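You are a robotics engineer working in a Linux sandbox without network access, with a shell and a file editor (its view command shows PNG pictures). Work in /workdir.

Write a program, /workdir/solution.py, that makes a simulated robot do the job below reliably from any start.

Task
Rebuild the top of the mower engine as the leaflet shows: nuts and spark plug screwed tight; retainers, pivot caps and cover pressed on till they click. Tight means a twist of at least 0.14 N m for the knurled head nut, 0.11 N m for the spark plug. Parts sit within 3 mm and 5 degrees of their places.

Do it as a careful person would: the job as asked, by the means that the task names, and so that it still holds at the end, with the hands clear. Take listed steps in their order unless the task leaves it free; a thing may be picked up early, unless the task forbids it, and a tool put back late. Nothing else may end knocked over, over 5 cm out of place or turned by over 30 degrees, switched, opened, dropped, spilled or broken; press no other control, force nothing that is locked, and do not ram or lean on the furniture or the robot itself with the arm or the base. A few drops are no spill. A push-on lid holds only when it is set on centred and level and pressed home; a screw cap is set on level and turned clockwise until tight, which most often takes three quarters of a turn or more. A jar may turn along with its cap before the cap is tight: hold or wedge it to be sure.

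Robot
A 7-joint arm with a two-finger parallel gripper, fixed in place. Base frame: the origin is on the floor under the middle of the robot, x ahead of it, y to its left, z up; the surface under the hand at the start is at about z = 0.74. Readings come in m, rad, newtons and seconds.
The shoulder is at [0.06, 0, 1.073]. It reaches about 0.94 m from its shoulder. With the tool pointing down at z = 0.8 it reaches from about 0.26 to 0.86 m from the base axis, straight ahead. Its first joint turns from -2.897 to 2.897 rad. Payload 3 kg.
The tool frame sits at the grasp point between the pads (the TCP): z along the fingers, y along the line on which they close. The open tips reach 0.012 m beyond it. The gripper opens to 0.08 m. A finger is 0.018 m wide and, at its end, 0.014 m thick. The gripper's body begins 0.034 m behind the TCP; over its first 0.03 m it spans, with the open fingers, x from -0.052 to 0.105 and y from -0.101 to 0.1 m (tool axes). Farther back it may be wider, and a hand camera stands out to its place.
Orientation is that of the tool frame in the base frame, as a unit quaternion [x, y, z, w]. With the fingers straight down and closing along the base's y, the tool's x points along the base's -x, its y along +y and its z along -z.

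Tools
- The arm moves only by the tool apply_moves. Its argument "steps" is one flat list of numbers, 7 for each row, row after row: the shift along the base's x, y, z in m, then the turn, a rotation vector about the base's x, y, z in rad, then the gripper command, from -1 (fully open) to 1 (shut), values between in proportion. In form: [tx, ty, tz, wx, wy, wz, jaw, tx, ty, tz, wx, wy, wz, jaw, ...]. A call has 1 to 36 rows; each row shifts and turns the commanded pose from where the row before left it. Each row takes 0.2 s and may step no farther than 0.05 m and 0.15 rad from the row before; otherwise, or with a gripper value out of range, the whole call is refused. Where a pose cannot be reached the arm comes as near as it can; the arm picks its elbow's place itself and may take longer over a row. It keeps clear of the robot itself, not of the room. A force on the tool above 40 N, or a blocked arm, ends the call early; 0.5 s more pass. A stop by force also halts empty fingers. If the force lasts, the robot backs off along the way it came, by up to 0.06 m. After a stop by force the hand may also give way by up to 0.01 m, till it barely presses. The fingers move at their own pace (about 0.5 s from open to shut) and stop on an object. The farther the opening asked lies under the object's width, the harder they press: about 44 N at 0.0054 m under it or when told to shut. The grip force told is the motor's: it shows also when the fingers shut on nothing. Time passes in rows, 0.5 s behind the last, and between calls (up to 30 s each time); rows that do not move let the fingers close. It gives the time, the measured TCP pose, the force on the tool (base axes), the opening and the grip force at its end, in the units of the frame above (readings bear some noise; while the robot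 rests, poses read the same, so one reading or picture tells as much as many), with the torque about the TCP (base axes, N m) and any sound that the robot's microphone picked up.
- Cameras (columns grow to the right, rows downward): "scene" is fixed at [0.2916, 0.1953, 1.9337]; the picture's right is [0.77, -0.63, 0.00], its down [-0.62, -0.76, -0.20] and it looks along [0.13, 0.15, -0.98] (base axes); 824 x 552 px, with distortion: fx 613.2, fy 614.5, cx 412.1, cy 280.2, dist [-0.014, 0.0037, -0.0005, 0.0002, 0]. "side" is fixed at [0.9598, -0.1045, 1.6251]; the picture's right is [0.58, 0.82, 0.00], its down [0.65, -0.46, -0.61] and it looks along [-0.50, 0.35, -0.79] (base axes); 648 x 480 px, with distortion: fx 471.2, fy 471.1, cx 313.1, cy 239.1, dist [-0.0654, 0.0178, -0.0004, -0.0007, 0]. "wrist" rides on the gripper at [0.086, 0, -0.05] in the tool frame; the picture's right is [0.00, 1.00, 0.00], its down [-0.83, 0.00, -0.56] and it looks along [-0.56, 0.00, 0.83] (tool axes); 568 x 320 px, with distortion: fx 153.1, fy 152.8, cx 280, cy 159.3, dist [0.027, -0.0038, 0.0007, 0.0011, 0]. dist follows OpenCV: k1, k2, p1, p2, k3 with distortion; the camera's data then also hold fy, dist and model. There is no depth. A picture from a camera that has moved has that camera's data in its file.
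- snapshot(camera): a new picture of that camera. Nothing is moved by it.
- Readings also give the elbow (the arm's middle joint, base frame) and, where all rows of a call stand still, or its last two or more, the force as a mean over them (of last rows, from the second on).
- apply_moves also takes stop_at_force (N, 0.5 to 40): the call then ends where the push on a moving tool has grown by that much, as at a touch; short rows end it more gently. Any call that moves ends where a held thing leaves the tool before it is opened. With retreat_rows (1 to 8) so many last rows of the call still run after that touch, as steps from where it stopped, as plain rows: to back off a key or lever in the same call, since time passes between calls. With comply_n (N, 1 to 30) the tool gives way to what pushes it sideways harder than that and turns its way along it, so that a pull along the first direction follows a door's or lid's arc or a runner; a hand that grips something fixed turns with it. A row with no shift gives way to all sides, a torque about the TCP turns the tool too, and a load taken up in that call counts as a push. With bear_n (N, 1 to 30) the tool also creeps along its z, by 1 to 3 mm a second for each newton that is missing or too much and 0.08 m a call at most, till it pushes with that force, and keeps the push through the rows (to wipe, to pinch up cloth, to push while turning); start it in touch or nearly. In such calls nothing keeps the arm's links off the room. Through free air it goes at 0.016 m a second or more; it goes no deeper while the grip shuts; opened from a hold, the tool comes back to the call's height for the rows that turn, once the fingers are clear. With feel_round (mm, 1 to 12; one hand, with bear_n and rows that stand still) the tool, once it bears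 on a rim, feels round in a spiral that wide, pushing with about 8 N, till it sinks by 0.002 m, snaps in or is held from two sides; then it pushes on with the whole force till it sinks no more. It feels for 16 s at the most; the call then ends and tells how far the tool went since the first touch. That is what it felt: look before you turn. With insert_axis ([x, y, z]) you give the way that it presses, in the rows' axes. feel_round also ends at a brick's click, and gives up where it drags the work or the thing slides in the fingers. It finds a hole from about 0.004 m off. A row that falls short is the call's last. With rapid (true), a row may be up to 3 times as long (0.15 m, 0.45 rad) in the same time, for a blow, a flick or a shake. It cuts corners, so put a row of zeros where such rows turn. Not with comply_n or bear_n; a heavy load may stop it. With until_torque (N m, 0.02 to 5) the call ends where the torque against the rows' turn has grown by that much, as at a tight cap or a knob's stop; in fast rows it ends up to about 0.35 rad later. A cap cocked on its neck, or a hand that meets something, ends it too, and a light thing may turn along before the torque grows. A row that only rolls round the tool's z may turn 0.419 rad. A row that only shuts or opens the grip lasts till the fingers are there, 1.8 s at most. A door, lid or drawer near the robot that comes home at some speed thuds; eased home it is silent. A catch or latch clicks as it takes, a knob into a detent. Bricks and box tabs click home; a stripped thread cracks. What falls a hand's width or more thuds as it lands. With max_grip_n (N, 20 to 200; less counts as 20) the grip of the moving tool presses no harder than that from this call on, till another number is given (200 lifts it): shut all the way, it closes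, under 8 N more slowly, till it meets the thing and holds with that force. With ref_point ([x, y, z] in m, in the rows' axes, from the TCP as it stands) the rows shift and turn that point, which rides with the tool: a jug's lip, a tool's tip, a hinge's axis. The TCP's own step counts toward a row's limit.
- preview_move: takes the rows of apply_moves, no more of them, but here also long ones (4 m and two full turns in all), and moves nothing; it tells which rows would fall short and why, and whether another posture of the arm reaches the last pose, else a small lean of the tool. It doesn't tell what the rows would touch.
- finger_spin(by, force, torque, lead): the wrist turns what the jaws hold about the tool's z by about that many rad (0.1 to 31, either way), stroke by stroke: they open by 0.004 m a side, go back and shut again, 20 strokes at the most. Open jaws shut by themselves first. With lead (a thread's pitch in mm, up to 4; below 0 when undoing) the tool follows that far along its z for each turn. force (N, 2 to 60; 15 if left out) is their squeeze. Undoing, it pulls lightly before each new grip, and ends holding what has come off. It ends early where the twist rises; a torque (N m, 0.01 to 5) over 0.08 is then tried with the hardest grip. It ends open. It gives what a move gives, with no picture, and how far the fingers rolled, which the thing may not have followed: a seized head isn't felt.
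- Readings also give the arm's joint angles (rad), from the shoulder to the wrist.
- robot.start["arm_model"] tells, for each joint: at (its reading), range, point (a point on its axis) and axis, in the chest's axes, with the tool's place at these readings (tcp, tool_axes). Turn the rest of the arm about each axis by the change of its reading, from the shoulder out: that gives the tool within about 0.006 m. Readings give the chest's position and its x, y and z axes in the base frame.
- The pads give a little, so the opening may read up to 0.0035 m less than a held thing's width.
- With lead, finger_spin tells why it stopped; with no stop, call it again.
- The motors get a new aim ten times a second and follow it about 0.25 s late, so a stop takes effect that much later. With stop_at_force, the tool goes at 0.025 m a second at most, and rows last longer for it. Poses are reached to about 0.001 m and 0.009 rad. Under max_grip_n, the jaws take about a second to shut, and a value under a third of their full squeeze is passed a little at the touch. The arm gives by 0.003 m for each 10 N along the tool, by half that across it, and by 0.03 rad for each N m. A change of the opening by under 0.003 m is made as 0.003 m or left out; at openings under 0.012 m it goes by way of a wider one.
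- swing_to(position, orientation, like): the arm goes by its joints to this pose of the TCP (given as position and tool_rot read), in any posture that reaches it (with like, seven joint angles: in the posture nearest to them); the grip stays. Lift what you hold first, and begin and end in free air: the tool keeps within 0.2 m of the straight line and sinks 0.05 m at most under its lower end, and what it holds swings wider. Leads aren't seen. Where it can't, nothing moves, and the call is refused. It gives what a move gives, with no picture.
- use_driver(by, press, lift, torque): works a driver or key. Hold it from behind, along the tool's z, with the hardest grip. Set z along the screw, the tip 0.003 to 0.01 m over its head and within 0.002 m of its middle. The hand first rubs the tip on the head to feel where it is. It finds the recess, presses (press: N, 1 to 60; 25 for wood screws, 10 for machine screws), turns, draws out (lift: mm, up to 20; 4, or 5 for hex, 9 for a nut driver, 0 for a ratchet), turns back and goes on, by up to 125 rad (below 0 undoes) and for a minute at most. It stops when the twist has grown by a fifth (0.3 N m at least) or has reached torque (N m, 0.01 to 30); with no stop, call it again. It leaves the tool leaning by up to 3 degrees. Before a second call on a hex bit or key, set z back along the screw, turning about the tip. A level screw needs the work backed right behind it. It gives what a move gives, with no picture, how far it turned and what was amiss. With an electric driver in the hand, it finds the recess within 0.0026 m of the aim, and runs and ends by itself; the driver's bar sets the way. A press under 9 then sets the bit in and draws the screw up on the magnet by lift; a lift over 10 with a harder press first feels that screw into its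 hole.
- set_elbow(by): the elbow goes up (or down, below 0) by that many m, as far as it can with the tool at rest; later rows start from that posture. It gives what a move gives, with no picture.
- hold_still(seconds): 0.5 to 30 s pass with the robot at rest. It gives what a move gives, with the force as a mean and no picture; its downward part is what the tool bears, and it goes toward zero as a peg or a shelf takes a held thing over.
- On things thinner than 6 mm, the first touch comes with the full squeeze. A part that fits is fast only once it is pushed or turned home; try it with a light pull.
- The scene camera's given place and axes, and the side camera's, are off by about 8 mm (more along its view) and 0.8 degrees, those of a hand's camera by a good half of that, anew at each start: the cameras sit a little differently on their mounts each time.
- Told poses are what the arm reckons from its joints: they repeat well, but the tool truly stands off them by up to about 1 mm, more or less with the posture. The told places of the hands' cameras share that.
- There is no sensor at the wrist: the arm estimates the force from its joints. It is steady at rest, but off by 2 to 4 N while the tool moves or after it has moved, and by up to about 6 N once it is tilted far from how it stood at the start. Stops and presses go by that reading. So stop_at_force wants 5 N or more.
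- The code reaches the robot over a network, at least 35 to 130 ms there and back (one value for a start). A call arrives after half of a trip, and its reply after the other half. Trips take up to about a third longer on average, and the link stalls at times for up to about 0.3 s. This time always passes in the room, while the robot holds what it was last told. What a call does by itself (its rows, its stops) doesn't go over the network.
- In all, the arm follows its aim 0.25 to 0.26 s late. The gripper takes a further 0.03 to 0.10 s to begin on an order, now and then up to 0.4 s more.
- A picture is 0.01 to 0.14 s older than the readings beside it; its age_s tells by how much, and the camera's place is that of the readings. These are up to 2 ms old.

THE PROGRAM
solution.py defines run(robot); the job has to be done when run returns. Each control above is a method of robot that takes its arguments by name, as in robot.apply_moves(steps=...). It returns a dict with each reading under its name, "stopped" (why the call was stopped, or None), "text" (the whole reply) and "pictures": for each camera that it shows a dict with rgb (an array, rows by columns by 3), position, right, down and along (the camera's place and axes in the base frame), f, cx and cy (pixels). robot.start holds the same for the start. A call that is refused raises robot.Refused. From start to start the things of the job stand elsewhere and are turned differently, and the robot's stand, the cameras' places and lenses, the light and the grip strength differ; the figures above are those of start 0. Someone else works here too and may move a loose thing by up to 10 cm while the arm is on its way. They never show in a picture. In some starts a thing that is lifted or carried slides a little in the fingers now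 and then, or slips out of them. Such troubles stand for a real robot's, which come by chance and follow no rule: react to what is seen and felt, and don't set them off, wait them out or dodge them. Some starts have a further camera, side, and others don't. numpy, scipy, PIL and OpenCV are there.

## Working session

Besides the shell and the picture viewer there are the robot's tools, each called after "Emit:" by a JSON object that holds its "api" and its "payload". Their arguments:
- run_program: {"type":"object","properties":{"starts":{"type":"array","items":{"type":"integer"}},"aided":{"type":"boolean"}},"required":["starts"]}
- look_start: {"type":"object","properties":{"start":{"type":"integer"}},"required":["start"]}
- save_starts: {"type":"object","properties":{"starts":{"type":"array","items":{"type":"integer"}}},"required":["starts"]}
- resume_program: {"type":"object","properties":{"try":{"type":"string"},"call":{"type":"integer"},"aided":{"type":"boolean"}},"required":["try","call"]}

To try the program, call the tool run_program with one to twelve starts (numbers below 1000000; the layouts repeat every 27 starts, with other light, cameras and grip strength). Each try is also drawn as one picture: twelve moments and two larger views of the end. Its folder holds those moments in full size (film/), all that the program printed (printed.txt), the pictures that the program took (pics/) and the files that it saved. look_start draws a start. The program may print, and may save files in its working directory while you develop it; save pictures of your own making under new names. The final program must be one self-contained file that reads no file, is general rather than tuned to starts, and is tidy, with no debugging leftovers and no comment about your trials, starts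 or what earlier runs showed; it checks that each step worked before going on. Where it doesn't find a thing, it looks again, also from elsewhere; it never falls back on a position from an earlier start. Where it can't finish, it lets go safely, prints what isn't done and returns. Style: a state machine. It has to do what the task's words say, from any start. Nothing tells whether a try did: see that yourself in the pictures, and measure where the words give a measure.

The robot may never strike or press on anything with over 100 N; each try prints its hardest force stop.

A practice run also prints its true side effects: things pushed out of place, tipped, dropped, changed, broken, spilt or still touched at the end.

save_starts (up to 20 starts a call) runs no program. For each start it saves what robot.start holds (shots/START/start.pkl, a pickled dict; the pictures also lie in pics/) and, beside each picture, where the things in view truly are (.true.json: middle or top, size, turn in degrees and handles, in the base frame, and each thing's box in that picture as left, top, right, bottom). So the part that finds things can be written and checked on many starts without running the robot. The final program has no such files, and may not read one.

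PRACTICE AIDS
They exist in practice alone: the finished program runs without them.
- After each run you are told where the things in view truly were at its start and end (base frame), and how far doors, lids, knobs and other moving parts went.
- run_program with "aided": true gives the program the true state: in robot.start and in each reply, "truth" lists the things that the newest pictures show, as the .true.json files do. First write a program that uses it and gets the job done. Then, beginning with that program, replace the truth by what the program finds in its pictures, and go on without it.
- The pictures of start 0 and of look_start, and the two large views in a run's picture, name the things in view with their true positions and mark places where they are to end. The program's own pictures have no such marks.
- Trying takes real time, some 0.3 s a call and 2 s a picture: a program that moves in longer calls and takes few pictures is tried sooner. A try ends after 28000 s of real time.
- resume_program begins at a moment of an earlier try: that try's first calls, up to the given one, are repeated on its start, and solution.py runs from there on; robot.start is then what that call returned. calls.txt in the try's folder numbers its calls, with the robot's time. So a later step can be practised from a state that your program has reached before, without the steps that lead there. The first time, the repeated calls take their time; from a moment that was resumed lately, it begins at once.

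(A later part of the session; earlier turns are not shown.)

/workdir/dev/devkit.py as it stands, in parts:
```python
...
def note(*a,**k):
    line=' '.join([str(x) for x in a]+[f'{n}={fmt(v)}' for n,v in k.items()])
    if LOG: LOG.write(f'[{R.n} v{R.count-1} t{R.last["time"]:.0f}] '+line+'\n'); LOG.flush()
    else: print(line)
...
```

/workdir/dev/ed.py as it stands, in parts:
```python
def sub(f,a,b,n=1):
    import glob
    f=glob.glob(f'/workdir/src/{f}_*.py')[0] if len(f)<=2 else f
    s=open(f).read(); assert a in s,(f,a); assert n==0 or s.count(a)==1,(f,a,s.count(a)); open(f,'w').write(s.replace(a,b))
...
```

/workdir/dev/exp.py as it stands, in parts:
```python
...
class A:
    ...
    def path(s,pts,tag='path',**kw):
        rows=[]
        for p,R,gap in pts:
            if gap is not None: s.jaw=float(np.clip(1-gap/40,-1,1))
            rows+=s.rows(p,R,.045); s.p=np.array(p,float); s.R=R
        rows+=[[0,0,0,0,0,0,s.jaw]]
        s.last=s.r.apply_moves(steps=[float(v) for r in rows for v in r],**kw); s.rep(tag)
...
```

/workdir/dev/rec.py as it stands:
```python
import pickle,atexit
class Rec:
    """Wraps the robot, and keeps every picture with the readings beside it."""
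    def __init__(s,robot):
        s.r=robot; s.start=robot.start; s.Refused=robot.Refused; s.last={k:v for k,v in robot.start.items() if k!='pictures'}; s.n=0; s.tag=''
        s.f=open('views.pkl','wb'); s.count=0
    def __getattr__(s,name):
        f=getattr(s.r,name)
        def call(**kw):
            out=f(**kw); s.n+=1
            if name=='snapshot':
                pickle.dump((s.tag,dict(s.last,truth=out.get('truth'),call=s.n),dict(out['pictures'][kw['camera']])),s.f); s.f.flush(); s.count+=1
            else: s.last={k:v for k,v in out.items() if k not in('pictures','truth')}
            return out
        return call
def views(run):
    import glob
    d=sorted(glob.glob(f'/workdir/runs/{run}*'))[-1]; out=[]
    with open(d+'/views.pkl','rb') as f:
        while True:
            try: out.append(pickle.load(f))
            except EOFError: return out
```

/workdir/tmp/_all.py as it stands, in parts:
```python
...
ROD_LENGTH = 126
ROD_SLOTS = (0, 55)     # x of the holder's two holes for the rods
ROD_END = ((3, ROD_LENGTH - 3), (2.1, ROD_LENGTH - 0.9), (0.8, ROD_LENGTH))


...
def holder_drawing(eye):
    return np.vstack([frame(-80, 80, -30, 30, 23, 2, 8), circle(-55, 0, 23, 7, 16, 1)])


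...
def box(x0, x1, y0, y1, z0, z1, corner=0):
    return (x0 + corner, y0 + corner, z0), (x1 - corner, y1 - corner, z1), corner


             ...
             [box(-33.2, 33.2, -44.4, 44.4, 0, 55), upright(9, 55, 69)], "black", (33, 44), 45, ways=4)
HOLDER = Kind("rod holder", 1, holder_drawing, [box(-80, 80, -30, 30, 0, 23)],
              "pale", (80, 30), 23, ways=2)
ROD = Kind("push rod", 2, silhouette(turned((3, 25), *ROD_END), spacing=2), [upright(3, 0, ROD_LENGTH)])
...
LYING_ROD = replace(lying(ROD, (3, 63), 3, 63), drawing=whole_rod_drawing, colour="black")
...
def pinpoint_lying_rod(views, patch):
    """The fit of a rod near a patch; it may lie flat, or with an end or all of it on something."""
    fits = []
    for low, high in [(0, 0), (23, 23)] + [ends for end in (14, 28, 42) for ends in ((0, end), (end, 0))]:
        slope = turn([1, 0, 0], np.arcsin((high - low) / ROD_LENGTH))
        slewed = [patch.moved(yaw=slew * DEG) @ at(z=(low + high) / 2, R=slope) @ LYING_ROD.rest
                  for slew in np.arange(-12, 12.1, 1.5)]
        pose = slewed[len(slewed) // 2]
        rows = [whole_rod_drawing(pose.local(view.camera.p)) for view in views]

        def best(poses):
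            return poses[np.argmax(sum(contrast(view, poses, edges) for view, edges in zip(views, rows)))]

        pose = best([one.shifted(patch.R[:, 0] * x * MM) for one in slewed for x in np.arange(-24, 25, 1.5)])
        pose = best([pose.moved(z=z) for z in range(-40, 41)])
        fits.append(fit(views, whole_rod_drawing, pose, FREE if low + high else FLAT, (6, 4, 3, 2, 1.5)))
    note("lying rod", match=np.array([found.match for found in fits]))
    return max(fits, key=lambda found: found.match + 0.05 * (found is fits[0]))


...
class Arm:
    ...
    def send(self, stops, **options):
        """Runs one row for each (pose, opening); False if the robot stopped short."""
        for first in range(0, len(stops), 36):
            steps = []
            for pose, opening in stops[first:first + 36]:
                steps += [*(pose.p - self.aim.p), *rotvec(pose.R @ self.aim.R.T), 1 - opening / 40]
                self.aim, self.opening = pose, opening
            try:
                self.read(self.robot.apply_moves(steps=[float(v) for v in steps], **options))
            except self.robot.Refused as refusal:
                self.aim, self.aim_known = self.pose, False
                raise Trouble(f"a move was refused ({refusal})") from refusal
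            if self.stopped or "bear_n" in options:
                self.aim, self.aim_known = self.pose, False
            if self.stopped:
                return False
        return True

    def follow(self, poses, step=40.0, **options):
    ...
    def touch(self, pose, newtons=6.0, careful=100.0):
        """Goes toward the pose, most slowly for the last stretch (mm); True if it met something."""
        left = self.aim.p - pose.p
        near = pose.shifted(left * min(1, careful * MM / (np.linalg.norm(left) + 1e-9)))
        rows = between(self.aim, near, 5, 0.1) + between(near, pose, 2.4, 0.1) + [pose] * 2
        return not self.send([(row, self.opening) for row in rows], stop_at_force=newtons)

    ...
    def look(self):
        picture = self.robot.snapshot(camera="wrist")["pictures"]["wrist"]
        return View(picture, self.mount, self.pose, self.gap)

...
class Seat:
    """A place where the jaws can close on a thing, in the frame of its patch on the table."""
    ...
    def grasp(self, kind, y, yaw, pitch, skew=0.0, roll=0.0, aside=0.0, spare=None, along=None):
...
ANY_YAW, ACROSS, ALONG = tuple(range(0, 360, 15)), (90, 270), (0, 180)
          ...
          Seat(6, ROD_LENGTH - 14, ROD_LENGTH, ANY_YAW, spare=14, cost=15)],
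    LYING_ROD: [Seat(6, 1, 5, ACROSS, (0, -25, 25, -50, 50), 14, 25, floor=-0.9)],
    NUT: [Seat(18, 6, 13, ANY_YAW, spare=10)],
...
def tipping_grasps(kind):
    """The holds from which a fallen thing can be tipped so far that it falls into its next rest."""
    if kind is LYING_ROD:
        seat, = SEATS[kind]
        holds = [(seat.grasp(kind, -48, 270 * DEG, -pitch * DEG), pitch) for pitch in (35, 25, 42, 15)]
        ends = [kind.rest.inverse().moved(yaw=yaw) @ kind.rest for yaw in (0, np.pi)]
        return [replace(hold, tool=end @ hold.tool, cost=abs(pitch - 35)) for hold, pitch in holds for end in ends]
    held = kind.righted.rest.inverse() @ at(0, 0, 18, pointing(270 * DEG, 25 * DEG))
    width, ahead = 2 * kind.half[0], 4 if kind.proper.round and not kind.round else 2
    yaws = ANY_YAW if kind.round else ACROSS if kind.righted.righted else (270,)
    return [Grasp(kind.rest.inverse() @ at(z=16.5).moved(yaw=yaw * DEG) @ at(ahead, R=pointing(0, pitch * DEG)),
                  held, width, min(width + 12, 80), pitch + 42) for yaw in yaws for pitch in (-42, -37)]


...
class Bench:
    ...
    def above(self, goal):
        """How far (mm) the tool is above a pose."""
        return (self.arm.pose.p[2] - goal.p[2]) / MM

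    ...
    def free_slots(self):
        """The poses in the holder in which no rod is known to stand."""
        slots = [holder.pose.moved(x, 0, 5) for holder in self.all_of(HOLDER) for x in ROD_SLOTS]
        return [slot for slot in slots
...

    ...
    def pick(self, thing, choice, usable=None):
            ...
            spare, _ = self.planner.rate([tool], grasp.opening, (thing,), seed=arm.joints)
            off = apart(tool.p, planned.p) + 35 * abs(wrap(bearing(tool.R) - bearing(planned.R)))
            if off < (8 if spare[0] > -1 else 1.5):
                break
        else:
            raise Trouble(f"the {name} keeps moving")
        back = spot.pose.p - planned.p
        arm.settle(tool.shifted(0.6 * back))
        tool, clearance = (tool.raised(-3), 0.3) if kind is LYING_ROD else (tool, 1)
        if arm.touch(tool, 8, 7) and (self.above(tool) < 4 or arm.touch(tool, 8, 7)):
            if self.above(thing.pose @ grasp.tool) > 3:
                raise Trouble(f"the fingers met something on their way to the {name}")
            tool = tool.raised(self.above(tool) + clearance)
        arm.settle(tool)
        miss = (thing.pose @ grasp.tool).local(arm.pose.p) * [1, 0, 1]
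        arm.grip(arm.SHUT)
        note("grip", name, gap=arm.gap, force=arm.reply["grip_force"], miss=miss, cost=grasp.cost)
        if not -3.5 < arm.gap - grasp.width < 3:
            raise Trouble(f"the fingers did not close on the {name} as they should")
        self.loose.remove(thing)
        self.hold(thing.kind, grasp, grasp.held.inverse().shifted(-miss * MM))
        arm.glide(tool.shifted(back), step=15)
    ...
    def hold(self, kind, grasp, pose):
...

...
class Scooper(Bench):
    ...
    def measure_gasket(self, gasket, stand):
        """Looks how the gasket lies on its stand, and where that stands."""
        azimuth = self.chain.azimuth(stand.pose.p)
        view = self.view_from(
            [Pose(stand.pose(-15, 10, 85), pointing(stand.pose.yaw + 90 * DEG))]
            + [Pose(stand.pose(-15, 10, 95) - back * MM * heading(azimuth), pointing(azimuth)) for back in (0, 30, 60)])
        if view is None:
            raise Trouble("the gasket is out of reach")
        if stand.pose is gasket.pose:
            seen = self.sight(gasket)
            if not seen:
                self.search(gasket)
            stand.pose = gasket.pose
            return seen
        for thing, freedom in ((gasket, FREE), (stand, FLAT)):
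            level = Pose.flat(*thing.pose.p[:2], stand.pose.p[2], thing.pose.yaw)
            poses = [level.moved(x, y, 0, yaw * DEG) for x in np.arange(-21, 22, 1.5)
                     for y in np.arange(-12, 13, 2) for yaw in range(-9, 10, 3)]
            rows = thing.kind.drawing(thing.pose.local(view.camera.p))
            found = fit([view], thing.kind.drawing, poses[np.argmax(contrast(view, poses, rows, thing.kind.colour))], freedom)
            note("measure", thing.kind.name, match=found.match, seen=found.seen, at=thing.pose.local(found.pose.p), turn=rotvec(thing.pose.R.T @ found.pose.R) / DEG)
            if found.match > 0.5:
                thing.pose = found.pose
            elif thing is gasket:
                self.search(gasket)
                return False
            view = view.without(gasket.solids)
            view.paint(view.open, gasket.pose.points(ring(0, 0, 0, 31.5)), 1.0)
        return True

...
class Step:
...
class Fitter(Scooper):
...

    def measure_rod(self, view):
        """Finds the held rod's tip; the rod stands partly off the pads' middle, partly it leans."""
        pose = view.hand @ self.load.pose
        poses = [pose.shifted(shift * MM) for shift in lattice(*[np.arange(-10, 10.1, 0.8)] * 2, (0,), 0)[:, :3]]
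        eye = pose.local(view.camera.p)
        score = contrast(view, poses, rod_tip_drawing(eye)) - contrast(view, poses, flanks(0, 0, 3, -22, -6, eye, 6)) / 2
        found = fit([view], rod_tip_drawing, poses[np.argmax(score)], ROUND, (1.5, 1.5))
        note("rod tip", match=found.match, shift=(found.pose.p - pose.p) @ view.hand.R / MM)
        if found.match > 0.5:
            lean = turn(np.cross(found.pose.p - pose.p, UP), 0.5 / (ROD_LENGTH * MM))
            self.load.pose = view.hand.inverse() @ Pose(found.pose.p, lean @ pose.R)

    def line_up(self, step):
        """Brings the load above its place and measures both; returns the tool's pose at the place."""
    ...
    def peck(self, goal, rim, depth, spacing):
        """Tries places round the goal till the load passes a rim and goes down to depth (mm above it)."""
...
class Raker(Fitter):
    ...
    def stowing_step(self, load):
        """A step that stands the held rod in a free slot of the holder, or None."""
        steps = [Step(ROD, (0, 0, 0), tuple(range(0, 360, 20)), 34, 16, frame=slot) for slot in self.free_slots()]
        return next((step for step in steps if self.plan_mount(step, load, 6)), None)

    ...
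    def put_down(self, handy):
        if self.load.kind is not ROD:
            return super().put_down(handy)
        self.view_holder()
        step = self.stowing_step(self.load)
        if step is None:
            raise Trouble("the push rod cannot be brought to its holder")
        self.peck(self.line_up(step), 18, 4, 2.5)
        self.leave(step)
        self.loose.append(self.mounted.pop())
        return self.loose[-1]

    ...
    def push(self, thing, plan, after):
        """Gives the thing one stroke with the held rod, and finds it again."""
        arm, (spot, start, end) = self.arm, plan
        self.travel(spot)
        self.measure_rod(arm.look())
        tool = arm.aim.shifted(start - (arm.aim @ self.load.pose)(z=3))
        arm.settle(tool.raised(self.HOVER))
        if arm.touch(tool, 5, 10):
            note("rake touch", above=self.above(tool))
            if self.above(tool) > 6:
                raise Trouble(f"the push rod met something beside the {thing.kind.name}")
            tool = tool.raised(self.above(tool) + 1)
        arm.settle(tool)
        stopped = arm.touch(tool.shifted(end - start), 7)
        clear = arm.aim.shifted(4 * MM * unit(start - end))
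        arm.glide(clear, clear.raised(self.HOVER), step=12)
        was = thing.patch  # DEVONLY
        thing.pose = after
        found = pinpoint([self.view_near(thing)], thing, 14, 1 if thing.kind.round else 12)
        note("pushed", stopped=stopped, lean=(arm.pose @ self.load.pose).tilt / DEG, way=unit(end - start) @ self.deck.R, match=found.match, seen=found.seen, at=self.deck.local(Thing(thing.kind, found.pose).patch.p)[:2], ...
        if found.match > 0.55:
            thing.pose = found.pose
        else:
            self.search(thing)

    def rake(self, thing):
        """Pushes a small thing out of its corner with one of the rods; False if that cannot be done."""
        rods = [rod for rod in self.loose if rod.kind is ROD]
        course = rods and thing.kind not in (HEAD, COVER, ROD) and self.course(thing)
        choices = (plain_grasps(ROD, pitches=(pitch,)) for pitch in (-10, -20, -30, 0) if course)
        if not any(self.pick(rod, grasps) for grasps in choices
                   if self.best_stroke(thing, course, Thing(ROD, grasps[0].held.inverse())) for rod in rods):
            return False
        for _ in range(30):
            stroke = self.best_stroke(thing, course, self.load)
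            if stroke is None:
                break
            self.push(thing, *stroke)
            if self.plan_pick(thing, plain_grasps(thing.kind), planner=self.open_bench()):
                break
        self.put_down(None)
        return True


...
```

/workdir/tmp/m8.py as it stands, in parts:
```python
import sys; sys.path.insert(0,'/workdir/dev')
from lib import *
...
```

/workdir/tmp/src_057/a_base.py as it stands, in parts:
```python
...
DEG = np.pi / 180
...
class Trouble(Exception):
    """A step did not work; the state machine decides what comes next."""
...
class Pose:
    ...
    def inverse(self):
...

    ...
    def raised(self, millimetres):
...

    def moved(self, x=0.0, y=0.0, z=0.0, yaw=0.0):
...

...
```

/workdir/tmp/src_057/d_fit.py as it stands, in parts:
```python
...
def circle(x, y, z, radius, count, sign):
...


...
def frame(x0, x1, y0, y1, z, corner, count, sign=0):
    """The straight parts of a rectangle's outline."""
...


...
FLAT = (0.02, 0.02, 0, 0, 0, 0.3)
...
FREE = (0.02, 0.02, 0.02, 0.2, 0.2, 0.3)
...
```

```bash
cd /workdir; cp -r src tmp/src_058; cat > tmp/e7.py <<'EOF'
import sys; sys.path.insert(0,'/workdir/dev')
from ed import *
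sub('e','''    return np.vstack([frame(-80, 80, -30, 30, 23, 2, 8), circle(-55, 0, 23, 7, 16, 1)])''','''    return np.vstack([frame(-80, 80, -30, 30, HOLDER_TOP, 2, 8), circle(-55, 0, HOLDER_TOP, 7, 16, 1)])''')
sub('e','''ROD_SLOTS = (0, 55)     # x of the holder's two holes for the rods
''','''ROD_SLOTS = (0, 55)     # x of the holder's two holes for the rods
HOLDER_TOP = 24
''')
sub('e','''[box(-80, 80, -30, 30, 0, 23)],
              "pale", (80, 30), 23, ways=2)''','''[box(-80, 80, -30, 30, 0, HOLDER_TOP)],
              "pale", (80, 30), HOLDER_TOP, ways=2)''')
sub('f','''    for low, high in [(0, 0), (23, 23)] + [ends for end in (14, 28, 42) for ends in ((0, end), (end, 0))]:''','''    for low, high in [(0, 0), (HOLDER_TOP, HOLDER_TOP), (0, 14), (14, 0), (0, 28), (28, 0), (0, 42), (42, 0)]:''')
sub('f','''FREE if low + high else FLAT''','''FLAT if low == high else FREE''')
sub('f','''found.match + 0.05 * (found is fits[0]))''','''found.match + 0.08 * (found in fits[:2]))''')
sub('h','''        holds = [(seat.grasp(kind, -48, 270 * DEG, -pitch * DEG), pitch) for pitch in (35, 25, 42, 15)]
        ends = [kind.rest.inverse().moved(yaw=yaw) @ kind.rest for yaw in (0, np.pi)]
        return [replace(hold, tool=end @ hold.tool, cost=abs(pitch - 35)) for hold, pitch in holds for end in ends]''','''        holds = [seat.grasp(kind, y, 90 * DEG, pitch * DEG, along=0) for y in (-48, -35) for pitch in (0, 10, 18)]
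        ends = [kind.rest.inverse().moved(yaw=yaw) @ kind.rest for yaw in (0, np.pi)]
        return [replace(hold, tool=end @ hold.tool, cost=3 * k) for k, hold in enumerate(holds) if hold for end in ends]''')
sub('h','''Seat(6, 1, 5, ACROSS, (0, -25, 25, -50, 50), 14, 25, floor=-0.9)''','''Seat(6, 1.8, 5, ACROSS, (0, -25, 25, -50, 50), 14, 25, floor=-0.2)''')
sub('i','''        tool, clearance = (tool.raised(-3), 0.3) if kind is LYING_ROD else (tool, 1)
        if arm.touch(tool, 8, 7) and (self.above(tool) < 4 or arm.touch(tool, 8, 7)):
            if self.above(thing.pose @ grasp.tool) > 3:
                raise Trouble(f"the fingers met something on their way to the {name}")
            tool = tool.raised(self.above(tool) + clearance)
''','''        thin = kind is LYING_ROD    # then the fingers feel for the table and close just above it
        deep = tool.raised(-4 * thin)
        if arm.touch(deep, 8, 7) and (self.above(tool) < 4 or arm.touch(deep, 8, 7)) or thin:
            if self.above(tool) > 3:
                raise Trouble(f"the fingers met something on their way to the {name}")
            tool = tool.raised(self.above(tool) + (0.6 if thin else 1))
''')
sub('j','''    def measure_rod(self, view):''','''    def measure_rod(self, view, least=0.5):''')
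sub('j','''        if found.match > 0.5:
            lean =''','''        if found.match > least and found.seen > 0.7:
            lean =''')
sub('j','''note("rod tip", match=found.match,''','''note("rod tip", match=found.match, seen=found.seen,''')
sub('jr','''        self.measure_rod(arm.look())
''','')
sub('jr','''            return False
        for _ in range(30):''','''            return False
        self.measure_rod(self.arm.look(), 0.75)
        for _ in range(30):''')
sub('jr','(-10, -20, -30, 0)','(-20, -30, -10, 0)')
sub('jr','''        steps = [Step(ROD, (0, 0, 0), tuple(range(0, 360, 20)), 34, 16, frame=slot) for slot in self.free_slots()]
''','''        steps = [Step(ROD, (0, 0, 0), tuple(range(0, 360, 10)), 45, 16, frame=slot) for slot in self.free_slots()]
''')
sub('jr','self.peck(self.line_up(step), 18, 4, 2.5)','self.peck(self.line_up(step), 19, 4, 2.5)')
EOF
python tmp/e7.py; cat src/a_base.py src/d_fit.py | sed -n 1,310p
```

```text
"""Rebuilds the top of a mower engine: gasket, head, nuts, plug, valve gear and cover.

Lengths are metres in the robot's base frame, except for the drawings of the parts and of the
hand, which are in millimetres. The engine's frame has its origin in the middle of the bore, +y
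toward the push rod holes and +z up; the gasket and the head use the same frame.
"""
import itertools
from contextlib import suppress
from copy import copy
from dataclasses import dataclass, field, replace
from enum import Enum, auto

import cv2
import numpy as np
from scipy import ndimage
from scipy.spatial.transform import Rotation

MM = 1e-3
DEG = np.pi / 180
UP = np.array([0.0, 0.0, 1.0])


class Trouble(Exception):
    """A step did not work; the state machine decides what comes next."""


# ------------------------------------------------------------------------------------------------
# Poses
# ------------------------------------------------------------------------------------------------

def turn(axis, angle):
    return Rotation.from_rotvec(np.multiply(axis, angle)).as_matrix()


def rotvec(matrix):
    return Rotation.from_matrix(matrix).as_rotvec()


def wrap(angle, period=2 * np.pi):
    return (angle + period / 2) % period - period / 2


def unit(v):
    return np.asarray(v, float) / (np.linalg.norm(v, axis=-1, keepdims=True) + 1e-12)


def heading(angle):
    return np.array([np.cos(angle), np.sin(angle), 0.0])


def pointing(yaw, pitch=0.0):
    """Tool axes with the camera looking toward yaw and the fingers leant that way by pitch."""
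    return turn(UP, yaw) @ turn([0, -1, 0], pitch) @ np.diag([-1.0, 1.0, -1.0])


def bearing(R):
    """The yaw toward which the camera of a tool with these axes looks."""
    return Pose(UP, R @ pointing(0).T).yaw


class Pose:
    """A place p and axes R; pose(x, y, z) is the point with these local millimetres."""

    def __init__(self, p, R=np.eye(3)):
        self.p, self.R = np.array(p, float), np.array(R, float)

    @staticmethod
    def flat(x, y, z, yaw=0.0):
        return Pose([x, y, z], turn(UP, yaw))

    @property
    def yaw(self):
        return np.arctan2(self.R[1, 0] - self.R[0, 1], self.R[0, 0] + self.R[1, 1])

    @property
    def tilt(self):
        return np.arccos(np.clip(self.R[2, 2], -1, 1))

    def __call__(self, x=0.0, y=0.0, z=0.0):
        return self.p + self.R @ [x, y, z] * MM

    def __matmul__(self, other):
        return Pose(self.p + self.R @ other.p, self.R @ other.R)

    def inverse(self):
        return Pose(-self.R.T @ self.p, self.R.T)

    def points(self, local):
        return self.p + np.asarray(local) @ self.R.T * MM

    def local(self, points):
        return (np.asarray(points) - self.p) @ self.R / MM

    def shifted(self, shift):
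        return Pose(self.p + shift, self.R)

    def raised(self, millimetres):
        return self.shifted(UP * millimetres * MM)

    def moved(self, x=0.0, y=0.0, z=0.0, yaw=0.0):
        return Pose(self(x, y, z), self.R @ turn(UP, yaw))

    def level(self):
        return Pose(self.p, turn(UP, self.yaw))

    def spun(self, angle, about=None):
        """Turned about the upright line through a point, or through its own place."""
        about = self.p if about is None else about
        return Pose(about + turn(UP, angle) @ (self.p - about), turn(UP, angle) @ self.R)


def apart(a, b):
    """Horizontal distance in millimetres."""
    return float(np.linalg.norm((np.asarray(a) - b)[:2])) / MM


# ------------------------------------------------------------------------------------------------
# Fitting a drawing to pictures. A drawing is a function of the eye's place in the part's frame. It
# gives rows of point, outward direction, tangent and sign (+1: lighter outside, 0: any contrast).
# ------------------------------------------------------------------------------------------------

def edge_rows(points, outward, tangent, sign):
    points = np.atleast_2d(points)
    return np.column_stack([points, np.broadcast_to(outward, points.shape),
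                            np.broadcast_to(tangent, points.shape), np.full(len(points), sign)])


def ring(x, y, z, radius, count=24):
    angle = np.arange(count) * 2 * np.pi / count
    return np.c_[x + radius * np.cos(angle), y + radius * np.sin(angle), np.full(count, z)]


def circle(x, y, z, radius, count, sign):
    outward = ring(0, 0, 0, 1, count)
    return edge_rows(ring(x, y, z, radius, count), outward, np.cross(UP, outward), sign)


def line(a, b, outward, count, sign):
    share = (np.arange(count)[:, None] + 0.5) / count
    return edge_rows(a + share * np.subtract(b, a), outward, unit(np.subtract(b, a)), sign)


def frame(x0, x1, y0, y1, z, corner, count, sign=0):
    """The straight parts of a rectangle's outline."""
    return np.vstack([line((x0 + corner, y0, z), (x1 - corner, y0, z), (0, -1, 0), count, sign),
                      line((x0 + corner, y1, z), (x1 - corner, y1, z), (0, 1, 0), count, sign),
                      line((x0, y0 + corner, z), (x0, y1 - corner, z), (-1, 0, 0), count, sign),
                      line((x1, y0 + corner, z), (x1, y1 - corner, z), (1, 0, 0), count, sign)])


def rounded(x0, x1, y0, y1, z, corner, count):
    """A rectangle's whole outline with its round corners."""
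    arcs = circle(0, 0, z, corner, 16, 0)[np.arange(16) % 4 > 0]
    arcs[:, :2] += np.where(arcs[:, :2] > 0, [x1 - corner, y1 - corner], [x0 + corner, y0 + corner])
    return np.vstack([frame(x0, x1, y0, y1, z, corner, count), arcs])


def flanks(x, y, radius, bottom, top, eye, count):
    """The two side edges of an upright cylinder."""
    toward = np.arctan2(eye[1] - y, eye[0] - x)
    spread = np.arccos(min(radius / np.hypot(eye[0] - x, eye[1] - y), 0.99))
    return np.vstack([line((x, y, bottom) + radius * out, (x, y, top) + radius * out, out, count, 0)
                      for out in (heading(toward - spread), heading(toward + spread))])


def turned(*profile):
    """Points on a solid of revolution round z, from (radius, z) pairs."""
    return np.vstack([ring(0, 0, z, radius) for radius, z in profile])


def slab(x0, x1, y0, y1, z0, z1, corner):
    """Points on a box with rounded upright edges."""
    return np.vstack([ring(x, y, z, corner, 16) for x in (x0 + corner, x1 - corner)
                      for y in (y0 + corner, y1 - corner) for z in (z0, z1)])


def outline(bodies, eye, spacing, sign=0):
    """The silhouette of a union of convex bodies, each given as points."""
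    ahead = unit(np.vstack(bodies).mean(0) - eye)
    across = unit(np.cross(ahead, np.eye(3)[np.argmin(abs(ahead))]))
    basis = np.c_[across, np.cross(ahead, across)]

    def flat(points):
        return np.float32(1000 * ((points - eye) @ basis) / ((points - eye) @ ahead)[:, None])

    hulls = [body[cv2.convexHull(flat(body), returnPoints=False)[:, 0]] for body in bodies]
    rows = []
    for hull in hulls:
        steps = np.roll(hull, -1, 0) - hull
        ends = np.cumsum(np.linalg.norm(np.cross(steps, unit(hull - eye)), axis=1)) + 1e-9
        along = np.arange(spacing / 2, ends[-1], spacing)
        k = np.searchsorted(ends, along)
        points = hull[k] + steps[k] * (1 - (ends[k] - along) / np.diff(ends, prepend=0)[k])[:, None]
        outward = unit(np.cross(steps[k], points - eye))
        outward *= np.sign(np.sum(outward * (points - hull.mean(0)), 1))[:, None]
        free = np.ones(len(points), bool)
        for other in (flat(h) for h in hulls if h is not hull):
            free &= [cv2.pointPolygonTest(other, tuple(map(float, q)), False) < 0
                     for q in flat(points + 0.5 * outward)]
        rows.append(edge_rows(points, outward, unit(steps[k]), sign)[free])
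    return np.vstack(rows)


def edge_normals(view, pose, rows, camera=None):
    """Each row's pixel and the outward direction of its edge in the picture."""
    at, out, along = view.pixels(pose.points(np.stack(
        [rows[:, :3], rows[:, :3] + 0.1 * rows[:, 3:6], rows[:, :3] + 0.1 * rows[:, 6:9]])), camera)
    normal = unit((along - at)[:, ::-1] * [-1, 1])
    return at, normal * np.sign(np.sum((out - at) * normal, 1))[:, None]


def edge_strength(change, sign):
    return np.where(sign == 0, np.linalg.norm(change, axis=-1) / 1.73, change.mean(-1) * sign)


def find_edges(view, pose, rows, reach, camera):
    """The strongest edge within reach (pixels) of each row: pixel, normal and weight."""
    at, normal = edge_normals(view, pose, rows, camera)
    offsets = np.arange(-reach - 1.5, reach + 1.51, 0.25)
    probes = at[:, None] + offsets[:, None] * normal[:, None]
    profile = view.sample(view.rgb, probes)
    slope = ndimage.gaussian_filter1d(profile, 1.8, axis=1, order=1)[:, 5:-5] * 4
    strength = edge_strength(slope, rows[:, 9:]) * 100 / (profile.mean((1, 2))[:, None] + 30)
    k = np.argmax(strength * (1 - 0.3 * (offsets[5:-5] / reach) ** 2), 1)
    k = np.clip(k, 1, strength.shape[1] - 2)
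    a, b, c = (strength[np.arange(len(k)), k + i] for i in (-1, 0, 1))
    shift = offsets[5:-5][k] + 0.25 * np.clip(0.5 * (a - c) / np.minimum(a - 2 * b + c, -1e-6), -2, 2)
    seen = view.sample(view.open, probes[:, [5, len(offsets) // 2, -6]]).min(1) > 0.99
    found = seen & (b > 2) & (b > 0.97 * np.maximum(a, c))
    return at + normal * shift[:, None], normal, found * np.minimum(b / 9, 1), seen


def contrast(view, poses, rows, colour=""):
    """How well the picture shows the drawing's edges, and its colour inside them, at many poses."""
    sides = np.stack([rows[:, :3] - rows[:, 3:6] * 2, rows[:, :3] + rows[:, 3:6] * 2])
    at = view.pixels(np.array([pose.points(sides) for pose in poses]))
    inner, outer = np.moveaxis(view.sample(view.rgb, at), 1, 0)
    own = view.sample(view.coloured(colour), at)
    strength = edge_strength(outer - inner, rows[:, 9]) / ((outer + inner).mean(-1) / 2 + 30)
    return np.mean((np.clip(strength / 0.2, -0.5, 1) + own[:, 0] - own[:, 1])
                   * view.sample(view.open, at).min(1), 1)


FLAT = (0.02, 0.02, 0, 0, 0, 0.3)
FLAT_ANY_HEIGHT = (0.02, 0.02, 0.02, 0, 0, 0.3)
FREE = (0.02, 0.02, 0.02, 0.2, 0.2, 0.3)
ROUND = (0.02, 0.02, 0, 0, 0, 0)
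WIDE_SEARCH = (11, 8, 6, 4, 3, 2, 1.5)


@dataclass
class Fit:
    pose: Pose
    match: float    # share of the edges in sight that lie where the drawing has them
    seen: float     # share of the drawing that is in sight
    mount: np.ndarray


def fit(views, drawing, pose, freedom, reaches=(5, 3, 2, 1.5), axes=np.eye(3), calibrate=False):
    """Moves pose till the drawing lies on the pictures' edges.

    freedom is how far it is expected to shift along and turn about the given axes (0: not at
    all). With calibrate the offset of the camera on its mount is found along with it.
    """
    count = len(views)
    spread = np.r_[freedom, np.full(6, 0.01 * calibrate), np.tile(np.repeat([3e-4, 6e-4], 3), count)]
    spread = np.maximum(spread, 1e-8)
    x = np.zeros(len(spread))

    def placed(x):
        return Pose(pose.p + axes @ x[:3], turn(axes @ x[3:6], 1) @ pose.R)

    def camera(x, i):
        offset = views[i].mount + x[6:12] + x[12 + 6 * i:18 + 6 * i]
        return views[i].told @ Pose(offset[:3], turn(offset[3:], 1))

    def misses(x, i):
        at, normal = edges[i][:2]
        return np.sum((views[i].pixels(placed(x).points(rows[i][:, :3]), camera(x, i)) - at) * normal, 1)

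    for reach in reaches:
        rows = [drawing(placed(x).local(view.camera.p)) for view in views]
        edges = [find_edges(view, placed(x), rows[i], reach, camera(x, i))
                 for i, view in enumerate(views)]
        slopes = []
        for i in range(count):
            here, slope = misses(x, i), np.zeros((len(rows[i]), len(x)))
            for j in np.flatnonzero(spread[:6] > 1e-8).tolist() + list(range(6, 12)):
                slope[:, j] = (misses(x + 1e-6 * np.eye(len(x))[j], i) - here) / 1e-6
            slope[:, 12 + 6 * i:18 + 6 * i] = slope[:, 6:12]
            slopes.append(slope)
        slope, trust = np.vstack(slopes), np.concatenate([e[2] for e in edges])
        miss = np.concatenate([misses(x, i) for i in range(count)])
        for width in np.array([1, 0.7, 0.5, 0.35, 0.35]) * reach:
            weight = trust / (1 + (miss / width) ** 2) ** 2 / 0.35 ** 2
            step = -np.linalg.solve(slope.T @ (slope * weight[:, None]) + np.diag(spread ** -2.0),
                                    slope.T @ (weight * miss) + x / spread ** 2)
            x, miss = x + step, miss + slope @ step
    seen = np.concatenate([e[3] for e in edges])
    return Fit(placed(x), np.sum((abs(miss) < 0.7) & (trust > 0)) / max(seen.sum(), 1), seen.mean(),
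               views[0].mount + x[6:12])
```

```bash
cd /workdir; cat tmp/m7.py; cat dev/lib.py; ls runs | grep 058
```

```text
import sys; sys.path.insert(0,'/workdir/dev')
from lib import *
np.set_printoptions(precision=2,suppress=True,linewidth=200)
ims=[]
def strip(v,pose):
    c=pose(z=63); eye=v.camera.p; ax=pose.R[:,2]; ay=unit(np.cross(ax,c-eye))
    U,W=np.meshgrid(np.arange(-75,75,.25)*MM,np.arange(-15,15,.25)*MM)
    im=u8(cv2.remap(v.rgb,v.pixels(c+U[...,None]*ax+W[...,None]*ay).astype(np.float32),None,cv2.INTER_CUBIC))
    for u in range(-63,64,9):
        for w in (-3,3): cv2.circle(im,(int((u+75)*4),int((w+15)*4)),1,(0,255,0),-1)
    return im
for run,call,idx in (('058_start0',87,(19,20)),('058_start0',120,(24,25)),('058_start10',126,(25,26)),('058_start14',154,(32,33)),('058_start19',110,(22,23))):
    S=shots(run); job=loadjob(run,call); rod=[t for t in job.loose if t.kind is LYING_ROD][-1]
    ims.append(np.hstack([strip(S[i],rod.pose) for i in idx]))
    G=tipping_grasps(LYING_ROD)
    sp,q=job.planner.rate([rod.pose@g.tool for g in G],[g.opening for g in G],(rod,),swivel=0.)
    print(run,job.deck.local(rod.pose.points([[0,0,0],[0,0,126]])).round(1).tolist(),sp,[bool(job.stowing_step(Thing(ROD,g.held.inverse()))) for g in G[::2]],'holder r %.2f'%job.chain.radius(job.all_of(HOLDER)[0].pose.p))
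cv2.imwrite('/workdir/tmp/a.png',np.vstack(ims)[...,::-1])
job=loadjob('058_start11',239); print(job.load.pose.p*1e3,job.load.pose.R[:,2],job.grasp.held.inverse().p*1e3,job.grasp.held.inverse().R[:,2],len(job.free_slots()))
print(job.stowing_step(job.load),job.stowing_step(Thing(ROD,job.grasp.held.inverse())))
import glob,os,sys,pickle
sys.path.insert(0,'/workdir/dev')
_src=''.join(open(f).read() for f in sorted(glob.glob('/workdir/src/*.py')))
open('/workdir/tmp/_all.py','w').write(_src)
exec(compile(_src,'/workdir/tmp/_all.py','exec'))
from u import load,truth,grid
def handof(r): return Pose(r['position'],Rotation.from_quat(r['tool_rot']).as_matrix())
def u8(a): return np.clip(a,0,255).astype(np.uint8)
def label(im,t,xy=(4,16),c=(255,255,0),s=.55): cv2.putText(im,str(t),tuple(int(v) for v in xy),0,s,c,1,cv2.LINE_AA); return im
from rec import views as rawviews
def getviews(run,tag=None,mount=None):
    return [View(p,mount,handof(r),r['finger_gap']*1000) for t,r,p in rawviews(run) if tag is None or t==tag]
def overlay(v,drawing,pose,half=90,size=400,c=(0,0,0)):
    cw=pose(*c); eye=v.camera.p; d=np.linalg.norm(cw-eye); az=(cw-eye)/d; ax=unit(v.camera.R[:,0]-az*(az@v.camera.R[:,0])); ay=np.cross(az,ax)
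    a=(np.arange(size)-(size-1)/2)*2*half*MM/size; U,W=np.meshgrid(a,a)
    im=u8(cv2.remap(v.rgb,v.pixels(cw+U[...,None]*ax+W[...,None]*ay).astype(np.float32),None,cv2.INTER_CUBIC))
    if drawing:
        X=pose.points(drawing(pose.local(eye))[:,:3])-eye
        for q in np.stack([X@ax,X@ay],1)/(X@az)[:,None]*d*size/2/(half*MM)+(size-1)/2: cv2.circle(im,tuple(int(t*16) for t in q),14,(0,255,0),-1,cv2.LINE_AA,4)
    return im
SURVEY={}
for _d in sorted(glob.glob('/workdir/runs/03[789]_*')+glob.glob('/workdir/runs/040_*')):
    _s=int(_d.split('start')[1])
    if _s not in (30,40,41): SURVEY[_s%27]=os.path.basename(_d)
def alltruth(L):
    T={}
    for s in (L,L+27):
        if os.path.exists(f'/workdir/shots/{s}'):
            for t in truth(s): T[(t['name'],tuple(np.round(t['centre'],2)))]=t
    return list(T.values())
def calib(L):
    p,R,m=pickle.load(open('/workdir/tmp/cal.pkl','rb'))[L]; return Pose(p,R),m
def survey(L,tags=('survey','over')):
    deck,m=calib(L); return deck,[v for t in tags for v in getviews(SURVEY[L],t,m)]
def plane(deck,x0,x1,y0,y1,z,step):
    X,Y=np.meshgrid(np.arange(x0,x1,step),np.arange(y1,y0,-step)); return deck.points(np.stack([X,Y,X*0+z],-1))
def things(L):
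    K={k.name:k for k in (BLOCK,LEAFLET,HOLDER)+LOOSE}
    return [Thing(K[n],Pose(p,R)) for n,p,R in pickle.load(open(f'/workdir/tmp/things{L}.pkl','rb'))]
import devkit
devkit.G=globals(); note=devkit.note; checkpoint=lambda job:None
KINDS={k.name:k for k in list(globals().values()) if isinstance(k,Kind) and not k.righted}
def rundir(run): return sorted(glob.glob(f'/workdir/runs/{run}*'))[-1]
def loadjob(run,call):
    f=sorted(glob.glob(rundir(run)+'/ck/%04d_*'%call))[0]; return pickle.load(open(f,'rb'))
def shots(run):
    out=[]
    for t,r,p in rawviews(run):
        c=r['ctx']; v=View(p,c and c['mount'],handof(r),r['finger_gap']*1000); v.tag=t; v.call=r['call']; v.truth=r['truth']
        v.step=v.load=None
        if c:
            v.deck=c['deck'] and Pose(*c['deck']); v.load=c['load'] and Thing(KINDS[c['load'][0]],Pose(*c['load'][1:])); v.step=STEPS[-c['step']] if c['step'] else None
            v.things=[Thing(KINDS[n],Pose(a,b)) for n,a,b,m in c['things']]; v.mounted=[t for t,e in zip(v.things,c['things']) if e[3]]
        out.append(v)
    return out
def full(v,drawing=None,pose=None,k=2.5):
    im=cv2.resize(u8(v.rgb),None,fx=k,fy=k,interpolation=cv2.INTER_CUBIC)
    if drawing:
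        for q in v.pixels(pose.points(drawing(pose.local(v.camera.p))[:,:3])): cv2.circle(im,tuple(int(t*16) for t in (q+.5)*k-.5),20,(0,255,0),-1,cv2.LINE_AA,4)
    return im
058_start0
058_start10
058_start11
058_start12
058_start14
058_start19
058_start3
058_start9
```

```bash
cd /workdir; for s in 0 3 9 10 14 19; do echo == $s; grep -E "TRUTH|streak|lying rod|search|FOUND|TROUBLE" runs/058_start$s/notes.txt | cut -c1-200; done; sed -n 1,165p src/c_view.py
```

```text
== 0
[73 v16 t133] TRUTH push rod [ 278.  140. -133.]
[73 v16 t133] TRUTH push rod [346. 128. -92.]
[81 v18 t152] streak score=0.36
[87 v20 t164] lying rod match=(0.39,0.74,0.49,0.45,0.66,0.51,0.36,0.42)
[87 v20 t164] search push rod moved=78.3 at=(278.0,137.9,-138.6) tilt=10.1
[87 v20 t164] FOUND True
[104 v21 t197] TRUTH push rod [ 278.  139. -133.]
[104 v21 t197] TRUTH push rod [ 302.  -49. -157.]
[112 v23 t215] streak score=0.35
[120 v25 t234] lying rod match=(0.70,0.36,0.78,0.59,0.70,0.45,0.48,0.49)
[120 v25 t234] search push rod moved=142.1 at=(302.2,-47.4,-159.9) tilt=4.0
[120 v25 t234] FOUND True
== 3
[78 v16 t141] TRUTH push rod [255.  61. -92.]
[78 v16 t141] TRUTH push rod [309.  61. -92.]
[86 v18 t159] search push rod moved=9.0 at=(251.9,55.4,-155.3) tilt=0.00
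[86 v18 t159] FOUND False
[100 v19 t182] TRUTH push rod [250.  61. -92.]
[100 v19 t182] TRUTH push rod [ 283.  -17. -144.]
[108 v21 t200] streak score=0.42
[116 v23 t218] lying rod match=(0.36,0.34,0.47,0.61,0.34,0.66,0.32,0.46)
[116 v23 t218] streak score=0.33
[124 v25 t241] lying rod match=(0.15,0.20,0.15,0.14,0.20,0.21,0.21,0.23)
[124 v25 t241] streak score=0.33
[132 v27 t264] lying rod match=(0.17,0.14,0.17,0.17,0.11,0.16,0.11,0.12)
[132 v27 t264] streak score=0.30
[140 v29 t281] lying rod match=(0.44,0.46,0.51,0.54,0.50,0.53,0.32,0.44)
[140 v29 t281] TROUBLE the push rod is not where it was
== 9
[78 v16 t146] TRUTH push rod [310.  55. -92.]
[78 v16 t146] TRUTH push rod [360.  55. -92.]
[84 v18 t155] search push rod moved=6.9 at=(315.0,51.5,-155.5) tilt=0.00
[84 v18 t155] FOUND False
[96 v19 t176] TRUTH push rod [309.  54. -92.]
[96 v19 t176] TRUTH push rod [363.  59. -92.]
[104 v21 t193] search push rod moved=6.6 at=(362.1,57.2,-155.1) tilt=0.00
[104 v21 t193] FOUND False
== 10
[74 v16 t131] TRUTH push rod [263.  60. -92.]
[74 v16 t131] TRUTH push rod [319.  64. -92.]
[82 v18 t148] search push rod moved=10.4 at=(260.8,55.5,-155.3) tilt=0.00
[82 v18 t148] FOUND False
[94 v21 t173] search push rod moved=4.4 at=(313.4,59.0,-155.3) tilt=0.00
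[110 v22 t200] TRUTH push rod [261.  59. -92.]
[110 v22 t200] TRUTH push rod [ 272.   52. -133.]
[118 v24 t217] streak score=0.39
[126 v26 t237] lying rod match=(0.36,0.74,0.37,0.37,0.62,0.48,0.48,0.35)
[126 v26 t237] search push rod moved=37.6 at=(273.4,51.6,-135.8) tilt=1.67
[126 v26 t237] FOUND True
[176 v31 t322] search push rod moved=13.3 at=(308.6,59.6,-155.6) tilt=0.00
== 14
[83 v17 t152] TRUTH push rod [ 324.   15. -133.]
[83 v17 t152] TRUTH push rod [382.  18. -92.]
[91 v19 t170] streak score=0.42
[99 v21 t192] lying rod match=(0.21,0.21,0.29,0.19,0.17,0.25,0.17,0.28)
[99 v21 t192] streak score=0.37
[107 v23 t210] lying rod match=(0.37,0.55,0.61,0.44,0.51,0.40,0.44,0.38)
[107 v23 t210] streak score=0.29
[115 v25 t229] lying rod match=(0.21,0.21,0.26,0.28,0.23,0.27,0.25,0.25)
[115 v25 t229] streak score=0.29
[123 v27 t248] lying rod match=(0.28,0.49,0.41,0.58,0.41,0.52,0.44,0.40)
[123 v27 t248] TROUBLE the push rod is not where it was
[140 v29 t282] TRUTH push rod [ 329.   14. -133.]
[140 v29 t282] TRUTH push rod [ 365.  123. -157.]
[148 v31 t300] streak score=0.46
[154 v33 t314] lying rod match=(0.71,0.32,0.56,0.62,0.42,0.46,0.34,0.42)
[154 v33 t314] search push rod moved=166.9 at=(364.2,123.4,-160.0) tilt=0.00
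[154 v33 t314] FOUND True
[260 v38 t483] streak score=0.42
[268 v40 t505] lying rod match=(0.15,0.18,0.18,0.17,0.19,0.17,0.19,0.20)
[268 v40 t505] streak score=0.34
[276 v42 t524] lying rod match=(0.30,0.71,0.43,0.49,0.42,0.54,0.38,0.47)
[276 v42 t524] search push rod moved=64.5 at=(316.6,21.8,-136.0) tilt=4.4
[276 v42 t524] TROUBLE the push rod has fallen back
== 19
[74 v16 t137] TRUTH push rod [283. 180. -92.]
[74 v16 t137] TRUTH push rod [332. 177. -92.]
[82 v18 t155] search push rod moved=6.5 at=(288.9,179.4,-155.6) tilt=0.00
[82 v18 t155] FOUND False
[94 v19 t176] TRUTH push rod [281. 179. -92.]
[94 v19 t176] TRUTH push rod [ 285.   43. -157.]
[102 v21 t193] streak score=0.35
[110 v23 t212] lying rod match=(0.73,0.40,0.74,0.59,0.64,0.50,0.51,0.32)
[110 v23 t212] search push rod moved=139.1 at=(285.4,42.7,-160.0) tilt=0.00
[110 v23 t212] FOUND True
# ------------------------------------------------------------------------------------------------
# Pictures
# ------------------------------------------------------------------------------------------------

class View:
    """One picture with its lens and place. mount is the camera's offset from its told place."""

    def __init__(self, picture, mount=None, hand=None, gap=80.0):
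        self.rgb = np.asarray(picture["rgb"], np.float32)
        self.height, self.width = self.rgb.shape[:2]
        self.focal = np.array([picture["f"], picture.get("fy", picture["f"])])
        self.centre = np.array([picture["cx"], picture["cy"]])
        self.lens = np.array(picture.get("dist", np.zeros(5)), float)
        axes = np.transpose([picture[k] for k in ("right", "down", "along")])
        self.told = Pose(picture["position"], Rotation.from_matrix(axes).as_matrix())
        self.mount = np.zeros(6) if mount is None else mount
        self.hand, self.gap = hand, gap
        self.widest = 1.08 * np.linalg.norm([self.width, self.height] / self.focal) / 2
        self.cache = {}

    @property
    def camera(self):
        return self.told @ Pose(self.mount[:3], turn(self.mount[3:], 1))

    def pixels(self, points, camera=None):
        """Where the points show; those outside the lens's field go far off the picture."""
        d = (camera or self.camera).local(points)
        xy = d[..., :2] / np.maximum(d[..., 2:], 1e-3)
        r = np.sum(xy * xy, -1, keepdims=True)
        outside = r > self.widest ** 2
        r = np.minimum(r, self.widest ** 2)
        k1, k2, p1, p2, k3 = self.lens
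        bent = (xy * (1 + r * (k1 + r * (k2 + r * k3)) + 2 * xy[..., :1] * p2 + 2 * xy[..., 1:] * p1)
                + r * [p2, p1])
        return np.where(outside, xy / np.maximum(1, abs(xy).max(-1, keepdims=True) / 20), bent) * self.focal + self.centre

    def rays(self, pixels):
        matrix = np.array([[self.focal[0], 0, self.centre[0]], [0, self.focal[1], self.centre[1]],
                           [0, 0, 1]])
        xy = cv2.undistortPoints(np.asarray(pixels, float).reshape(-1, 1, 2), matrix, self.lens)
        return unit(np.c_[xy[:, 0], np.ones(len(xy))] @ self.camera.R.T)

    def on_plane(self, pixels, z):
        rays, eye = self.rays(pixels), self.camera.p
        return eye + rays * ((z - eye[2]) / np.minimum(rays[:, 2:], -1e-3))

    def sample(self, image, pixels, border=0.0):
        at = np.asarray(pixels, np.float32)
        flat = at.reshape(-1, at.shape[-2] if at.ndim > 2 else 1, 2)
        got = cv2.remap(image, flat, None, cv2.INTER_LINEAR, borderValue=(border,) * 4)
        return got.reshape(at.shape[:-1] + image.shape[2:])

    def paint(self, mask, points, value=0.0, grow=0):
        """Fills the outline of a convex set of points."""
        a, b = np.triu_indices(len(points), 1)
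        share = np.linspace(0, 1, 9)[:, None, None]
        points = (points[a] * share + points[b] * (1 - share)).reshape(-1, 3)
        points = points[self.camera.local(points)[:, 2] > 5]
        if len(points) > 2:
            hull = cv2.convexHull(np.int32(self.pixels(points) * 16))
            cv2.fillConvexPoly(mask, hull, value, shift=4)
            if grow:
                cv2.polylines(mask, [hull], True, value, 2 * grow, shift=4)

    @property
    def open(self):
        """1 where the picture shows the room, 0 at its border and on the robot's own fingers."""
        if "open" not in self.cache:
            mask = np.zeros((self.height, self.width), np.float32)
            mask[3:-3, 3:-3] = 1
            if self.hand is not None:
                for side, piece in itertools.product((-1, 1), FINGER_OUTLINE):
                    corners = (piece + [0, self.gap / 2, 0]) * [1, side, 1]
                    self.paint(mask, self.hand.points(corners), grow=1)
                mask[int(self.pixels(self.hand(24, 0, -34))[1]) - 6:] = 0
            self.cache["open"] = mask
        return self.cache["open"]

    @property
    def tint(self):
        """Redness, blueness and lightness as logarithms, zero for the table's wood."""
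        if "tint" not in self.cache:
            r, g, b = np.moveaxis(np.log(self.rgb + 6), 2, 0)
            tint = np.dstack([r - g, b - g, (r + g) / 2])
            wood = (tint[..., 0] > 0.12) & (tint[..., 0] < 0.35) & (tint[..., 1] < -0.33)
            base = np.median(tint[wood], axis=0) if wood.mean() > 0.02 else (0.22, -0.43, 5.1)
            self.cache["tint"] = (tint - base).astype(np.float32)
        return self.cache["tint"]

    def coloured(self, *names):
        """1 where the nearest of the COLOURS is one of these."""
        if "colour" not in self.cache:
            self.cache["colour"] = np.argmin([np.sum(((self.tint - tint) * [1, 1, 0.3]) ** 2, -1)
                                              for tint in COLOURS.values()], 0)
        return np.float32([name in names for name in COLOURS])[self.cache["colour"]]

    def clear_of(self, solids):
        """Like open, but also 0 where one of the solids stands in the way."""
        mask = self.open.copy()
        for solid in solids:
            self.paint(mask, solid.corners(), grow=1)
        return mask

    def without(self, solids):
        """The same picture, with what these solids cover left out."""
        view = copy(self)
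        view.cache = dict(self.cache, open=self.clear_of(solids))
        return view


COLOURS = {"wood": (0, 0, 0), "shade": (0.02, -0.02, -0.6), "pale": (-0.04, 0.16, 0.05),
           "grey": (-0.2, 0.36, 0), "black": (-0.16, 0.35, -1.2), "blue": (-0.32, 0.72, -1.1),
           "brass": (0.08, -0.5, -0.3), "copper": (0.36, -0.2, -0.35), "red": (0.5, 0.06, -0.45)}


FINGER_OUTLINE = [box_points((-9.5, 0, -7), (9.5, 14.5, 12.5)),
                  np.vstack([box_points((-10, 7, -7), (10, 15, -6)),
                             box_points((-11, 12, -36), (11, 28, -34))])]


class Sheet:
    """A square grid of points on a level plane, on which pictures are laid out from above."""

    def __init__(self, views, middle, half, step, hiding=()):
        self.views, self.middle, self.step = views, np.array(middle, float), step
        self.size = 2 * int(half / step) + 1
        self.points = self.point(*np.indices((self.size, self.size)))
        self.layers = []
        for view in views:
            pixels = view.pixels(self.points)
            distance = np.linalg.norm(self.points - view.camera.p, axis=-1)
            steep = (view.camera.p[2] - self.middle[2]) / distance
            weight = view.sample(view.clear_of(hiding), pixels) * (steep > 0.4) / distance ** 3
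            self.layers.append((view, pixels, np.float32(weight)))
        self.weight = sum(weight for _, _, weight in self.layers)
        self.seen = np.float32(self.weight > 0)

    def point(self, i, j):
        offset = np.stack(np.broadcast_arrays(i - self.size // 2, j - self.size // 2, 0), -1)
        return self.middle + offset * self.step * MM

    def read(self, image, points, beyond):
        """The values that an image on the grid has at these points."""
        cells = (np.asarray(points) - self.middle)[..., :2] / MM / self.step + self.size // 2
        return ndimage.map_coordinates(image, np.moveaxis(cells, -1, 0), order=1, cval=beyond)

    def blend(self, image_of):
        return sum(view.sample(image_of(view), pixels) * weight
                   for view, pixels, weight in self.layers) / (self.weight + 1e-9)

    def share(self, *colours):
        return self.blend(lambda view: view.coloured(*colours))

    def mean(self, image, stencil):
        """The mean of the image under the stencil at each cell, and how much of it is in sight."""
        stencil = np.float32(stencil) / np.sum(stencil)
        seen = cv2.filter2D(self.seen, -1, stencil, borderType=cv2.BORDER_CONSTANT)
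        return cv2.filter2D(image, -1, stencil, borderType=cv2.BORDER_CONSTANT) / (seen + 1e-3), seen

    def offsets(self, reach):
        """Offsets (mm) of the cells of a stencil from its middle."""
        cells = np.arange(-int(reach / self.step) - 1, int(reach / self.step) + 2) * self.step
        return np.stack(np.meshgrid(cells, cells, [0.0], indexing="ij"), -1)[:, :, 0]
```

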